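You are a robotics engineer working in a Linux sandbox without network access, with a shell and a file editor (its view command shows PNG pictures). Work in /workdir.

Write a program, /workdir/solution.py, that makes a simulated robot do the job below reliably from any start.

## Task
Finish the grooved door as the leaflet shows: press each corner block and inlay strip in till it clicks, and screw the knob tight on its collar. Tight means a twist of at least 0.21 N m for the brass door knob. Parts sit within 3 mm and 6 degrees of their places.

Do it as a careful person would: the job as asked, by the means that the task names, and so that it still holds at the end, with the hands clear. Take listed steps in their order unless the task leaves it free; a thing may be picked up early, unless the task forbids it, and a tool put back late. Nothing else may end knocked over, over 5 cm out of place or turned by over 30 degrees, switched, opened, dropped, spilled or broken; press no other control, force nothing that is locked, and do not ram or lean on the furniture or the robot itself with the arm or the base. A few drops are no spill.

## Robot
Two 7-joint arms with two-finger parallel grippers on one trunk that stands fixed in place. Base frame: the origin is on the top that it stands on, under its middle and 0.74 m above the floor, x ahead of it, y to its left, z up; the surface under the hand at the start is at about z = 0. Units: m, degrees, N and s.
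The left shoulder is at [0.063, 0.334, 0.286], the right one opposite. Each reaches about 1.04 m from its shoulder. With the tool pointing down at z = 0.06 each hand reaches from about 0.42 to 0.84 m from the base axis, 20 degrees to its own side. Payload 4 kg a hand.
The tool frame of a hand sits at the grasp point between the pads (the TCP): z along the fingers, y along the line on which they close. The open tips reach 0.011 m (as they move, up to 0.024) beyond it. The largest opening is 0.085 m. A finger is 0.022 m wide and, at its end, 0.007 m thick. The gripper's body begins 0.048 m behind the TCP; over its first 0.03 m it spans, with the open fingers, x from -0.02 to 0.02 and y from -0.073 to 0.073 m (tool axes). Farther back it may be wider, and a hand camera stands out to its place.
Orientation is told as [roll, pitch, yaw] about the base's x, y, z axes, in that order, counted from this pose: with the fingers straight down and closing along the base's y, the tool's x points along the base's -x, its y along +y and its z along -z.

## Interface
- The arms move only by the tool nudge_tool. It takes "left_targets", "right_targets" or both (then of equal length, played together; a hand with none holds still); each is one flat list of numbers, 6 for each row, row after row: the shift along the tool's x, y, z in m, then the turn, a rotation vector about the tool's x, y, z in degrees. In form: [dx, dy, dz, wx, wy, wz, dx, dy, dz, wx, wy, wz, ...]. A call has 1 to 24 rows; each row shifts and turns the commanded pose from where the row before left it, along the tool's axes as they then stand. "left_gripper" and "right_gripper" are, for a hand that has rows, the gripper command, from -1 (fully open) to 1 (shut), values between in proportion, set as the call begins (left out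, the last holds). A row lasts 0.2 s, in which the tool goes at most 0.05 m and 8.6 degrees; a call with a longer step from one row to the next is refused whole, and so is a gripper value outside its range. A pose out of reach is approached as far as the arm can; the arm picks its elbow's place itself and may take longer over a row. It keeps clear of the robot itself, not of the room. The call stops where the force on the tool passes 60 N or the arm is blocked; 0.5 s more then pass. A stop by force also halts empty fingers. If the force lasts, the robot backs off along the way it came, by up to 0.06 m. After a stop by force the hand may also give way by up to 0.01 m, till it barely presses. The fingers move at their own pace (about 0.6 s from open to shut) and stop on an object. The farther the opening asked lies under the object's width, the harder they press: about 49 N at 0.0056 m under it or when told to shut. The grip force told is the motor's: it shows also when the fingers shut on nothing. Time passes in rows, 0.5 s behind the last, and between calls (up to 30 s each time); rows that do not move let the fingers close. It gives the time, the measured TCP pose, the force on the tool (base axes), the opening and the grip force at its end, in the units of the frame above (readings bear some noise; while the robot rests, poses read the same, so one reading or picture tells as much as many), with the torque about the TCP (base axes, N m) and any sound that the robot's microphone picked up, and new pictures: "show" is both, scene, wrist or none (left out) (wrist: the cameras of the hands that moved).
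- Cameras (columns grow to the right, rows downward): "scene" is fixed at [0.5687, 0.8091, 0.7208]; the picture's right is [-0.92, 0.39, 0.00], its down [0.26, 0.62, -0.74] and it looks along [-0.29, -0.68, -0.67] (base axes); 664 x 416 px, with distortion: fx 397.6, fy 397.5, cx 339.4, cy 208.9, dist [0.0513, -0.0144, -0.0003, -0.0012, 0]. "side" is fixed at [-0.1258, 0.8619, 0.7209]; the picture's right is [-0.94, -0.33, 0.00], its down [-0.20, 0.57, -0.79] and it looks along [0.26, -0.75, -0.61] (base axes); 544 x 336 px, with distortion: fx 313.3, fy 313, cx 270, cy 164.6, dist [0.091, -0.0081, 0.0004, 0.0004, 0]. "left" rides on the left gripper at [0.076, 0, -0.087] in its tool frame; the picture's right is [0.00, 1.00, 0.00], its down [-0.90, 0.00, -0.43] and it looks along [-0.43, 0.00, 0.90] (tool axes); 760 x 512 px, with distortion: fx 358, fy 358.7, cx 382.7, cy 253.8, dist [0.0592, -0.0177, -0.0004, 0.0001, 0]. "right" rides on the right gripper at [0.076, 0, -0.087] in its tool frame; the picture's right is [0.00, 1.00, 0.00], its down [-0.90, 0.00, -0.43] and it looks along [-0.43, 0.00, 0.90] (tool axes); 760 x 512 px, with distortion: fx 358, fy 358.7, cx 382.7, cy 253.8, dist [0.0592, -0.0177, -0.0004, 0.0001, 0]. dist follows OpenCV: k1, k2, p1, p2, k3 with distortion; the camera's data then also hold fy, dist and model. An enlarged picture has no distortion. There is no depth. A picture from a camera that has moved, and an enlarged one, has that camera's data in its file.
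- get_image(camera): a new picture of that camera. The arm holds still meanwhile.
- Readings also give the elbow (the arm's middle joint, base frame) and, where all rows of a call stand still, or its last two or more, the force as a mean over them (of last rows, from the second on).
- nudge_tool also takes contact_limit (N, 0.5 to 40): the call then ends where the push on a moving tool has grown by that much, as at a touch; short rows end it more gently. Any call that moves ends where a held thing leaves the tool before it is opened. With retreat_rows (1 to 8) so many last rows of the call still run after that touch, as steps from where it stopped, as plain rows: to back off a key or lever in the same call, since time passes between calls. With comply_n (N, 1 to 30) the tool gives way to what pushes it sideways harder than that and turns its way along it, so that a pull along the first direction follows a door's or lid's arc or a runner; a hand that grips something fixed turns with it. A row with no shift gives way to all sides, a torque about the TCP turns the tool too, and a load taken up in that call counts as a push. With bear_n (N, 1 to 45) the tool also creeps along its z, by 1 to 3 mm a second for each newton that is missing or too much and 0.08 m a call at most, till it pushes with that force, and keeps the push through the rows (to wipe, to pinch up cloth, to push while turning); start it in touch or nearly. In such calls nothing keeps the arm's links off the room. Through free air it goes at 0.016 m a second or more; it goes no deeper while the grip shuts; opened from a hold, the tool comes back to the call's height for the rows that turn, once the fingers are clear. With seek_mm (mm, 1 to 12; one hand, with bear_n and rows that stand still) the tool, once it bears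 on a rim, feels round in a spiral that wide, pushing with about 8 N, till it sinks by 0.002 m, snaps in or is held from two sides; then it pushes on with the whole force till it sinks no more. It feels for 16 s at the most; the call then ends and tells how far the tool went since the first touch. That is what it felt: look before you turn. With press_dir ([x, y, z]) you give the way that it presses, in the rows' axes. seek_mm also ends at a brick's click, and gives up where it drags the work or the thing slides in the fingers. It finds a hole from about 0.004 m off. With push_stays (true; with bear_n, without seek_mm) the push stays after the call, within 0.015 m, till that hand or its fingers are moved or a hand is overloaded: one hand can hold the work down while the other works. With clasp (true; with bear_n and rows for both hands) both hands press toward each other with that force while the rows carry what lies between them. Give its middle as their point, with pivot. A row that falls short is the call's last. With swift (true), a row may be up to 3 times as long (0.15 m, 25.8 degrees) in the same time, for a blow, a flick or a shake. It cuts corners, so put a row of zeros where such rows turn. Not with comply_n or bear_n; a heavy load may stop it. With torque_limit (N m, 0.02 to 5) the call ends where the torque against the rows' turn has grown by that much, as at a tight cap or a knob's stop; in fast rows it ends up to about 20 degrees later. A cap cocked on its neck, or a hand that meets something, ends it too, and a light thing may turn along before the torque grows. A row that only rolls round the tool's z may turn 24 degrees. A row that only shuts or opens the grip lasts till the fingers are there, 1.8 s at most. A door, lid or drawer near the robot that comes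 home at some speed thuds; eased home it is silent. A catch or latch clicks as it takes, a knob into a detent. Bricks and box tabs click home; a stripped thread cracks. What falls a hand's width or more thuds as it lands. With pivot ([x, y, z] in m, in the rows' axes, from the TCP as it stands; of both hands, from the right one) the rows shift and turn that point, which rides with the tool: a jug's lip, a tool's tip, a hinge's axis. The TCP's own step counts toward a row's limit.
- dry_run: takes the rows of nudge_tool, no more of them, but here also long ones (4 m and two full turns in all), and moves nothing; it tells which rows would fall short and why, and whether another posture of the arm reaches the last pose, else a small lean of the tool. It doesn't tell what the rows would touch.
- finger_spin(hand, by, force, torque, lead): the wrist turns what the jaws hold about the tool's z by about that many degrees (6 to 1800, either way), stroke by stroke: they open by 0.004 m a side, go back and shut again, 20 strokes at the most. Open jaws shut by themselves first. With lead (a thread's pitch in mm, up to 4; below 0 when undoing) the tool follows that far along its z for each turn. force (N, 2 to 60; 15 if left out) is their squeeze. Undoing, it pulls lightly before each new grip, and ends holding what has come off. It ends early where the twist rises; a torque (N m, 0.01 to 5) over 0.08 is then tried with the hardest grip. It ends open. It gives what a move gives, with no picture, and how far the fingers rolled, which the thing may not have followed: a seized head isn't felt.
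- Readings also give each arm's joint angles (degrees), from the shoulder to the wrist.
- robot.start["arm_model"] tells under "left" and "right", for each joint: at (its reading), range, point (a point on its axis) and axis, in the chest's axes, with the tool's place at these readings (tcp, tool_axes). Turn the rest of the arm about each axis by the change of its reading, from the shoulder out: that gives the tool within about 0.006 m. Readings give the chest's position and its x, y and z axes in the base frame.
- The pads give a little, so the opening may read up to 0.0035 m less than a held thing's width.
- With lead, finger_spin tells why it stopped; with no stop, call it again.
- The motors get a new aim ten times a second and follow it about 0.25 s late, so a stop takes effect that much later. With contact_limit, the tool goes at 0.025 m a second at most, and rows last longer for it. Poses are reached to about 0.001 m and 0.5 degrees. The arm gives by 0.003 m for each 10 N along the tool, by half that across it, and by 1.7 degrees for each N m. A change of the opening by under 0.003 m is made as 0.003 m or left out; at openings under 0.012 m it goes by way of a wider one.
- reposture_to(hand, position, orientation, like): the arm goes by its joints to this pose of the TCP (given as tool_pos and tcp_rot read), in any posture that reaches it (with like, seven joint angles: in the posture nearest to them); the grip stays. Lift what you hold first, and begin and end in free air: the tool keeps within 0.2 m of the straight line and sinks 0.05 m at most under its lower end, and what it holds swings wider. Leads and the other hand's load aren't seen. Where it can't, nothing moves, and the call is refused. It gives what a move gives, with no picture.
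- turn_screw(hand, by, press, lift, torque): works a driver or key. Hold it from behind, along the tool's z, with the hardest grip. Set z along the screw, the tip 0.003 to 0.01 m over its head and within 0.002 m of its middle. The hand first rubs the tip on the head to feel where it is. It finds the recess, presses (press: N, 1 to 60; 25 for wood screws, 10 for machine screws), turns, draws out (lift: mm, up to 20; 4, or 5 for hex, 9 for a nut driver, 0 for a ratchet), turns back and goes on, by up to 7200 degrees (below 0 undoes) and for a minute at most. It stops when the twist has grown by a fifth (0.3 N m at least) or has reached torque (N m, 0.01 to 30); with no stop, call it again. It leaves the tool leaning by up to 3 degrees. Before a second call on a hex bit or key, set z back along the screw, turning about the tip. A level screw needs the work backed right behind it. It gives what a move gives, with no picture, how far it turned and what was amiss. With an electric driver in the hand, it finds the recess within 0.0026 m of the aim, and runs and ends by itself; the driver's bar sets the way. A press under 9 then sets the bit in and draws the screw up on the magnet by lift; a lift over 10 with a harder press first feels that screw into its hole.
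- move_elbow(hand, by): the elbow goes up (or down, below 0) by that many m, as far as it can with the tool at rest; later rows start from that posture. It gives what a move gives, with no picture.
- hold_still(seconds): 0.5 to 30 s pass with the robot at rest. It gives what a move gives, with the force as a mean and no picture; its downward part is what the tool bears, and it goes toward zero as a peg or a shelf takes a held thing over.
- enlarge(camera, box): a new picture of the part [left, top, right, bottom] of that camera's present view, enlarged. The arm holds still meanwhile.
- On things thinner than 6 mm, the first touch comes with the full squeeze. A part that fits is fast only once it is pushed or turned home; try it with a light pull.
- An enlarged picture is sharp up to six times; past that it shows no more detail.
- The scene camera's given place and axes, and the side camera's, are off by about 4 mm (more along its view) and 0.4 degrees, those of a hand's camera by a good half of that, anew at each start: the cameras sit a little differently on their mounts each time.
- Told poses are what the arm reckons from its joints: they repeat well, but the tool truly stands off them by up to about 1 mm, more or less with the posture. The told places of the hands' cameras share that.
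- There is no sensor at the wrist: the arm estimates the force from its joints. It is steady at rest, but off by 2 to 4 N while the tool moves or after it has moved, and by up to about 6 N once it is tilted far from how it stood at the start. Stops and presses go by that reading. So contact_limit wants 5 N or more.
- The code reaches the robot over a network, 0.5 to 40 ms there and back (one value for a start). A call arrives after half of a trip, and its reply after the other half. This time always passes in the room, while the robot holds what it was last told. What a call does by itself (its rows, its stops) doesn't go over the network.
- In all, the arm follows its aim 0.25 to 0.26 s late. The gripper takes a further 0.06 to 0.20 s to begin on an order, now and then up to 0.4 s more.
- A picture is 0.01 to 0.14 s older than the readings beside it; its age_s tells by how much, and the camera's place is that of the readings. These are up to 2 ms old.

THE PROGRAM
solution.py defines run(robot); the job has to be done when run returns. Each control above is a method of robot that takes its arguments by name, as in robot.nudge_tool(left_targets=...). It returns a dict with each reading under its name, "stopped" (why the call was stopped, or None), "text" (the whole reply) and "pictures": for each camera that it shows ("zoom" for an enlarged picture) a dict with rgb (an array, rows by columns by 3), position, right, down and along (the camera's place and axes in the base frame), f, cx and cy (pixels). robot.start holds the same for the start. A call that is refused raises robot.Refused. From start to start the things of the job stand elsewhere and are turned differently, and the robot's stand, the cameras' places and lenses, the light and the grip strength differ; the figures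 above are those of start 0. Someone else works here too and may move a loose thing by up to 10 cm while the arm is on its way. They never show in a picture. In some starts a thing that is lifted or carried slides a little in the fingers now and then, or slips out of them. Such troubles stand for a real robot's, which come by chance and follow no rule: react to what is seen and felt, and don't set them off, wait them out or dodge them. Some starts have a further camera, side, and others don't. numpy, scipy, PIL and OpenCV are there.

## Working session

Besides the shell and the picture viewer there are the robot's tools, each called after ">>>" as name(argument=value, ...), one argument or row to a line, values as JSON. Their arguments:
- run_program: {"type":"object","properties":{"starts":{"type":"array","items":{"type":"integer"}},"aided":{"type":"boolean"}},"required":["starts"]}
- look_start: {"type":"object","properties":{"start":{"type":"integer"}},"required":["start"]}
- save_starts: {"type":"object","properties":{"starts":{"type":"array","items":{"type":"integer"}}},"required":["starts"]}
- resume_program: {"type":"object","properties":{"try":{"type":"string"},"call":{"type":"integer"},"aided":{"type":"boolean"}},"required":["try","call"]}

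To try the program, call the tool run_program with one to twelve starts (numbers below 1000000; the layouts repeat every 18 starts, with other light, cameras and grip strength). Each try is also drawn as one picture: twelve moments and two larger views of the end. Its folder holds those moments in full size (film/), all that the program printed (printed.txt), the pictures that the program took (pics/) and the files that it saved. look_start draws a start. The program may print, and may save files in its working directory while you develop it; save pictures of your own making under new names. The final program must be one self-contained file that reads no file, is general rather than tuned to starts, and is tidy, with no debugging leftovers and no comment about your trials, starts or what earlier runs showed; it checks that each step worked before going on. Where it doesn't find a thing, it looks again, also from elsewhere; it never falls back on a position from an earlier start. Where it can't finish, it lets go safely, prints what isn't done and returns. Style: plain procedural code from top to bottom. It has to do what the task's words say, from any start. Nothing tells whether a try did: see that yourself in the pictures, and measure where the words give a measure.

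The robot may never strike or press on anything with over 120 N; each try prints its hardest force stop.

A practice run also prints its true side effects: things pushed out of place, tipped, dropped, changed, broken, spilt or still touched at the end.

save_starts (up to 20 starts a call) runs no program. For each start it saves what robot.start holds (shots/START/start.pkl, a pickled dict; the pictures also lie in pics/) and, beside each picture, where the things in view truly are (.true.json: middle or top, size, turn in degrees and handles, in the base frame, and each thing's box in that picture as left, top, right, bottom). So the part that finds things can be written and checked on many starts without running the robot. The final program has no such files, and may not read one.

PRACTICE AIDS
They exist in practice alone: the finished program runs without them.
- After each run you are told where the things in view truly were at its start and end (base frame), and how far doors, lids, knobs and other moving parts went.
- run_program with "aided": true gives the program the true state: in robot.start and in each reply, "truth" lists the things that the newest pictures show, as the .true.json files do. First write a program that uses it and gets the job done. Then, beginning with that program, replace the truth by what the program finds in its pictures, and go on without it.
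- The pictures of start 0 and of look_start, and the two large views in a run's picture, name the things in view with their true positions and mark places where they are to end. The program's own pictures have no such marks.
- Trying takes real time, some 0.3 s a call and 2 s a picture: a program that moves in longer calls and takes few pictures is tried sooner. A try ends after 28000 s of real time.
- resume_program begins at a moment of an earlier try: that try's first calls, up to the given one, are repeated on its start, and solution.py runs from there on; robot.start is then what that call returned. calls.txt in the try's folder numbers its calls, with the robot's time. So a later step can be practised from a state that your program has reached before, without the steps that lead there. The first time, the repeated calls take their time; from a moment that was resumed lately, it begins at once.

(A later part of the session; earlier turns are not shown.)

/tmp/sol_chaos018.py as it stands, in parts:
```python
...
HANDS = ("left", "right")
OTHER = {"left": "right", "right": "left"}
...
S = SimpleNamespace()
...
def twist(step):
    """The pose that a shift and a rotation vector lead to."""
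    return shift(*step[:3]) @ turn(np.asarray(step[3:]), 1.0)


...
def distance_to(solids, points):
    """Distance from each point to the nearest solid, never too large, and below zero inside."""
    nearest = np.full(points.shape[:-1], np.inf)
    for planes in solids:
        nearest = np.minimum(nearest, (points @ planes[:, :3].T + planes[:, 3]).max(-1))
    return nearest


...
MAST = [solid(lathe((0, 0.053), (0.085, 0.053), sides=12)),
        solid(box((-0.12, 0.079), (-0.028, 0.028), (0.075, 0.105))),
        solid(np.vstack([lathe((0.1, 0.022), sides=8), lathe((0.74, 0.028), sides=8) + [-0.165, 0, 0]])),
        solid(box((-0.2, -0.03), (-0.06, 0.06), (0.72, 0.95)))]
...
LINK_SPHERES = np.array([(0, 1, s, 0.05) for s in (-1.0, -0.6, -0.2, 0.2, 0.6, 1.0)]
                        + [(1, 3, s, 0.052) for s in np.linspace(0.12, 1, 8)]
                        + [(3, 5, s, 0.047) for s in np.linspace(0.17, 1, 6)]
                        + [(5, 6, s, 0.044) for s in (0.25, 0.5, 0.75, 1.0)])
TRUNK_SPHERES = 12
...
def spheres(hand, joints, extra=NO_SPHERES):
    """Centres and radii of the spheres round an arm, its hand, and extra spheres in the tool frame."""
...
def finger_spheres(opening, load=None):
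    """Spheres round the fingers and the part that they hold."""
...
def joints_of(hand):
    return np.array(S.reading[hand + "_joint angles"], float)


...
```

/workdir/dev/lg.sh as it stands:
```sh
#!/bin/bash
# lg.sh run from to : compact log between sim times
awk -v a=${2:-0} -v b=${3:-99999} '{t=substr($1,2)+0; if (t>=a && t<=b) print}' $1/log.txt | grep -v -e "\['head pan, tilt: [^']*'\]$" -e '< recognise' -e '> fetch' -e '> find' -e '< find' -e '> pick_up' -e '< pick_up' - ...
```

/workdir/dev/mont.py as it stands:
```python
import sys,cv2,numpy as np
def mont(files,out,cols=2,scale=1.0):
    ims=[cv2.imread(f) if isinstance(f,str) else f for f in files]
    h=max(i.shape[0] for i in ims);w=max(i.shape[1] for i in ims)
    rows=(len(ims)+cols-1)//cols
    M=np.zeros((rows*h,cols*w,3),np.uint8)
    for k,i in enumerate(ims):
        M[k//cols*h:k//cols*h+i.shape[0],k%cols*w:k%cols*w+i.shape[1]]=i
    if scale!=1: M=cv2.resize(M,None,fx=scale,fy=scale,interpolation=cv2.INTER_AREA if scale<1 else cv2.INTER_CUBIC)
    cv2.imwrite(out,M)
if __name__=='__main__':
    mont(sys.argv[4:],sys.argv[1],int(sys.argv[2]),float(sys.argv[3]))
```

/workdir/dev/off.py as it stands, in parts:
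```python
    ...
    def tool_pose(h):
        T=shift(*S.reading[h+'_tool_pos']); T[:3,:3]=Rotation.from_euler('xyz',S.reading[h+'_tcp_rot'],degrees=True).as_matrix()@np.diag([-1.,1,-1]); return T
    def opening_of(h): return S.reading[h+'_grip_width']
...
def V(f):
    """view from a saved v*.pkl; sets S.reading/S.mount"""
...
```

```bash
cd /workdir; cat > /tmp/a.py <<'E'
import pickle,glob
def calls(d):
    out=[]
    with open(d+'/calls.pkl','rb') as f:
        while True:
            try: out.append(pickle.load(f))
            except EOFError: return out
for d in sorted(glob.glob('runs/02[3789]_start*'))+['runs/018_start82']:
    try: C=calls(d)
    except Exception: continue
    o=[];last=-9
    for i,(n,k,r) in enumerate(C):
        if r.get('stopped') and 'left the tool' in r['text'] and i-last>4:
            h='left' if 'left hand' in r['text'] else 'right'; last=i
            o.append('%.0fs z%.3f'%(r['t'],r[h+'_tool_pos'][2]))
    if o: print(d[5:],o)
E
python3 /tmp/a.py; W=170 dev/lg.sh runs/029_start231 255 335 | cut -c1-260; grep -h "out of reach" runs/029_start231/log.txt | head -3 | cut -c1-330
```

```text
023_start89 ['81s z0.092', '181s z0.087', '495s z0.160', '678s z0.092', '998s z0.102']
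023_start91 ['411s z0.087', '843s z0.084']
023_start93 ['449s z0.196', '936s z0.107', '1090s z0.085', '1414s z0.117']
023_start95 ['488s z0.090', '871s z0.139', '1283s z0.120']
023_start96 ['120s z0.156', '181s z0.117', '577s z0.097', '635s z0.129', '816s z0.096', '845s z0.111']
023_start98 ['437s z0.099', '727s z0.103']
027_start200 ['558s z0.057']
027_start201 ['192s z0.074', '589s z0.121', '659s z0.209']
027_start205 ['119s z0.046']
027_start208 ['397s z0.133']
027_start93 ['163s z0.091', '245s z0.053', '384s z0.120', '721s z0.127']
028_start213 ['174s z0.244', '304s z0.073', '381s z0.073']
028_start216 ['76s z0.039', '234s z0.126']
028_start219 ['246s z0.089', '275s z0.122', '397s z0.091']
028_start221 ['175s z0.158']
029_start223 ['264s z0.096', '594s z0.112', '634s z0.097']
029_start224 ['166s z0.127', '467s z0.102', '562s z0.102', '782s z0.083', '894s z0.115', '1206s z0.104']
029_start225 ['1138s z0.132']
029_start230 ['241s z0.087', '910s z0.101', '1678s z0.267']
029_start231 ['373s z0.091', '1008s z0.083']
018_start82 ['215s z0.093', '355s z0.084', '920s z0.053', '946s z0.098']
[267 #140] < feel_towards -> 0.0005 P([ 88.1 -256.1 26.7]|[ 179.8 -45.5 -161.9]) F[0.6, 2.4, 1.6] w0.0278 
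[269 #142] < close_on -> None P([ 88.1 -256.1 26.7]|[ 179.8 -45.5 -162. ]) F[0.5, 2.3, 1.4] w0.0241 
[270 #143] ! nudge_tool: ["right hand out of reach, approached as far as the arm can: row 3 (row 3: the arm would meet the robot's body; short by 0.004 m and 0.0 degrees)
[270 #143] X move_through TROUBLE the right hand was stopped on its way
[270 #143] > back_off
[272 #145] ! nudge_tool: ["right hand out of reach, approached as far as the arm can: row 1 (row 1: the arm would meet the robot's body; short by 0.011 m and 0.0 degrees)
[272 #145] > fit_part block P([ -68. -120. 12.]|[0. 0. 0.])
[272 #146] < see_load -> P([ 68.5 -262.7 23.7]|[-179.5 -0. 19. ]) grip change [ 0.14 0.43 -0.73 0.15 0.56 -0.86] share 0.78 n 103 v39 
[272 #146] > set_down
[272 #146] < plan_laying -> {hand=right joints=[141. 39. 15. 141. 26. 40. 13.] cost=20.6680 gap=0.0189} (cpu 6.9)
[281 #147] < take_posture right [ 1.5791 52.5966 -40.6701 137.4422 28.2043 42.5558 111.6031] -> None 
[281 #147] X command TROUBLE reposture_to was refused: it found no way there; nothing moved
[282 #148] ! nudge_tool: ["right hand out of reach, approached as far as the arm can: row 2 (row 2: the arm would meet the robot's body; short by 0.011 m and 7.0 degrees)
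[282 #148] X move_through TROUBLE the right hand was stopped on its way
[282 #148] > back_off
[284 #150] ! nudge_tool: ["right hand out of reach, approached as far as the arm can: row 1 (row 1: the arm would meet the robot's body; short by 0.011 m and 0.0 degrees)
[284 #150] > fit_part block P([ -68. -120. 12.]|[0. 0. 0.])
[284 #150] > set_down
[284 #150] < plan_laying -> {hand=right joints=[ 56. 39. 0. 135. -27. 50. -4.] cost=23.5481 gap=0.0189} (cpu 10.9)
[296 #151] ! nudge_tool: ["right hand out of reach, approached as far as the arm can: row 1 (row 1: the arm would meet the robot's body; short by 0.006 m and 7.0 degrees)
[296 #151] X move_through TROUBLE the right hand was stopped on its way
[296 #151] > back_off
[298 #153] ! nudge_tool: ["right hand out of reach, approached as far as the arm can: row 1 (row 1: the arm would meet the robot's body; short by 0.015 m and 0.0 degrees)
[298 #153] > fit_part block P([ -68. -120. 12.]|[0. 0. 0.])
[298 #153] > set_down
[298 #153] < plan_laying -> {hand=right joints=[ 23. 39. 0. 137. -29. 48. -3.] cost=24.5236 gap=0.0189} (cpu 8.7)
[307 #154] ! nudge_tool: ["right hand out of reach, approached as far as the arm can: row 1 (row 1: the arm would meet the robot's body; short by 0.005 m and 8.0 degrees)
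[307 #154] X move_through TROUBLE the right hand was stopped on its way
[307 #154] > back_off
[310 #156] ! nudge_tool: ["right hand out of reach, approached as far as the arm can: row 1 (row 1: the arm would meet the robot's body; short by 0.011 m and 0.0 degrees)
[310 #156] > fit_part block P([ -68. -120. 12.]|[0. 0. 0.])
[310 #156] > set_down
[310 #156] < plan_laying -> {hand=right joints=[135. 50. -45. 137. 45. 67. -30.] cost=24.2527 gap=0.0189} (cpu 9.0)
[310 #156] X command TROUBLE reposture_to was refused: it found no way there; nothing moved
[319 #157] ! nudge_tool: ["right hand out of reach, approached as far as the arm can: row 1 (row 1: the arm would meet the robot's body; short by 0.007 m and 7.0 degrees)
[319 #157] X move_through TROUBLE the right hand was stopped on its way
[319 #157] > back_off
[322 #159] ! nudge_tool: ["right hand out of reach, approached as far as the arm can: row 1 (row 1: the arm would meet the robot's body; short by 0.011 m and 0.0 degrees)
[322 #159] > fit_part block P([ -68. -120. 12.]|[0. 0. 0.])
[322 #159] > set_down
[322 #159] < plan_laying -> {hand=right joints=[135. 39. 15. 142. 31. 38. 11.] cost=23.5840 gap=0.0190} (cpu 8.3)
[334 #160] < take_posture right [ 55.2421 44.0887 -18.9064 138.7859 29.6079 43.7066 71.7554] -> None 
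[270 #143]   ! nudge_tool: ["right hand out of reach, approached as far as the arm can: row 3 (row 3: the arm would meet the robot's body; short by 0.004 m and 0.0 degrees)"]
[272 #145]   ! nudge_tool: ["right hand out of reach, approached as far as the arm can: row 1 (row 1: the arm would meet the robot's body; short by 0.011 m and 0.0 degrees)"]
[282 #148]   ! nudge_tool: ["right hand out of reach, approached as far as the arm can: row 2 (row 2: the arm would meet the robot's body; short by 0.011 m and 7.0 degrees)"]
```

```bash
cd /workdir; cat > /tmp/a.py <<'E'
exec(open('/workdir/dev/off.py').read())
Zs=[]
for d in sorted(glob.glob('runs/01[678]_start*')+glob.glob('runs/02[3789]_start*')):
    try: C=calls(d)
    except Exception: continue
    got=False; lastp=None; prev=None
    for i,(n,k,r) in enumerate(C):
        if 't' not in r: continue
        if "would meet" in r['text']:
            if not got: V(sorted(glob.glob(d+'/v*.pkl'))[-1]); got=True
            h='left' if 'left hand out' in r['text'] else 'right'; S.reading=r
            p=tool_pose(h)[:3,3]
            if lastp is None or norm(p-lastp)>0.01:
                c,rad=spheres(h,joints_of(h),finger_spheres(opening_of(h))); c=c[0]; outer=len(LINK_SPHERES)-4
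                w=norm(c[outer:,None]-c[None,:TRUNK_SPHERES],axis=-1)-rad[outer:,None]-rad[:TRUNK_SPHERES]
                a,b=np.unravel_index(w.argmin(),w.shape)
                mast=(distance_to(MAST,c[6:])-rad[6:]); 
                t,tr=spheres(OTHER[h],joints_of(OTHER[h]),finger_spheres(opening_of(OTHER[h]))); o=cdist(c,t[0])-rad[:,None]-tr
                print(d[5:],i,h,p.round(3),'self %.3f (%d,%d) mast %.3f other %.3f'%(w.min(),a-4,b,mast.min(),o.min()),r['text'].split('would meet')[1][:32])
            lastp=p
        if d[5:8] in ('027','028') and n=='nudge_tool' and prev is not None:
            for h in HANDS:
                if h+'_targets' in k and 0.009<prev[h+'_grip_width']<0.036 and prev[h+'_gripper_force']>10 and 'torque_limit' not in k:
                    S.reading=prev; P=tool_pose(h)
                    for row in np.reshape(k[h+'_targets'],(-1,6)):
                        P=P@twist(row); Zs.append((P[2,3],0.2,0))
        if d[5:8] in ('027','028') and n=='reposture_to':
            h=k['hand']
            if 0.009<prev[h+'_grip_width']<0.036 and prev[h+'_gripper_force']>10: Zs.append(((prev[h+'_tool_pos'][2]+r[h+'_tool_pos'][2])/2,r['t']-prev['t'],1))
        prev=r
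Zs=np.array(Zs)
for z in (0.1,0.13,0.15,0.18,0.2,0.25): print(z,'%.3f'%(Zs[Zs[:,0]>z,1].sum()/Zs[:,1].sum()),'of it repost %.3f'%((Zs[:,1]*Zs[:,2])[Zs[:,0]>z].sum()/Zs[:,1].sum()))
E
python3 /tmp/a.py
```

```text
017_start56 546 left [ 0.193 -0.28   0.096] self 0.299 (-3,11) mast 0.167 other 0.017  the other arm; short by 0.024 m
017_start56 562 left [ 0.187 -0.347  0.112] self 0.308 (-4,11) mast 0.169 other 0.012  the other arm; short by 0.013 m
017_start56 576 left [ 0.196 -0.358  0.088] self 0.313 (-4,11) mast 0.158 other 0.020  the other arm; short by 0.026 m
017_start56 591 left [ 0.192 -0.325  0.102] self 0.303 (-4,11) mast 0.174 other 0.009  the other arm; short by 0.015 m
017_start56 606 left [ 0.187 -0.373  0.075] self 0.319 (-4,11) mast 0.134 other 0.011  the other arm; short by 0.008 m
017_start56 616 left [ 0.182 -0.374  0.065] self 0.318 (-4,11) mast 0.056 other -0.011  the other arm; short by 0.017 m
017_start63 430 left [ 0.148 -0.125  0.062] self 0.244 (3,11) mast 0.055 other 0.028  the other arm; short by 0.025 m
017_start63 431 left [ 0.113 -0.087  0.058] self 0.236 (3,10) mast 0.004 other 0.096  the robot's body; short by 0.01
017_start63 432 left [0.13  0.034 0.083] self 0.183 (3,7) mast -0.002 other 0.191  the robot's body; short by 0.02Traceback (most recent call last):
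  File "/tmp/a.py", line 29, in <module>
    if 0.009<prev[h+'_grip_width']<0.036 and prev[h+'_gripper_force']>10: Zs.append(((prev[h+'_tool_pos'][2]+r[h+'_tool_pos'][2])/2,r['t']-prev['t'],1))
             ~~~~^^^^^^^^^^^^^^^^^
TypeError: 'NoneType' object is not subscriptable
```

```bash
cd /workdir; wc -l dev/src/*; df -h /workdir | tail -1; ls runs | tail -30
```

```text
   27 dev/src/00_head.py
  119 dev/src/10_geometry.py
   80 dev/src/20_things.py
  279 dev/src/30_arms.py
  189 dev/src/40_motion.py
  189 dev/src/50_vision.py
  197 dev/src/52_finding.py
  238 dev/src/55_looking.py
  362 dev/src/60_grasping.py
  143 dev/src/70_seating.py
   76 dev/src/80_knob.py
  113 dev/src/90_run.py
 2012 total
/dev/vda        252G   50G   32G  62% /
027_start206
027_start207
027_start208
027_start209
027_start82
027_start93
028_start210
028_start211
028_start212
028_start213
028_start214
028_start215
028_start216
028_start217
028_start218
028_start219
028_start220
028_start221
029_start222
029_start223
029_start224
029_start225
029_start226
029_start227
029_start228
029_start229
029_start230
029_start231
029_start232
029_start233
```

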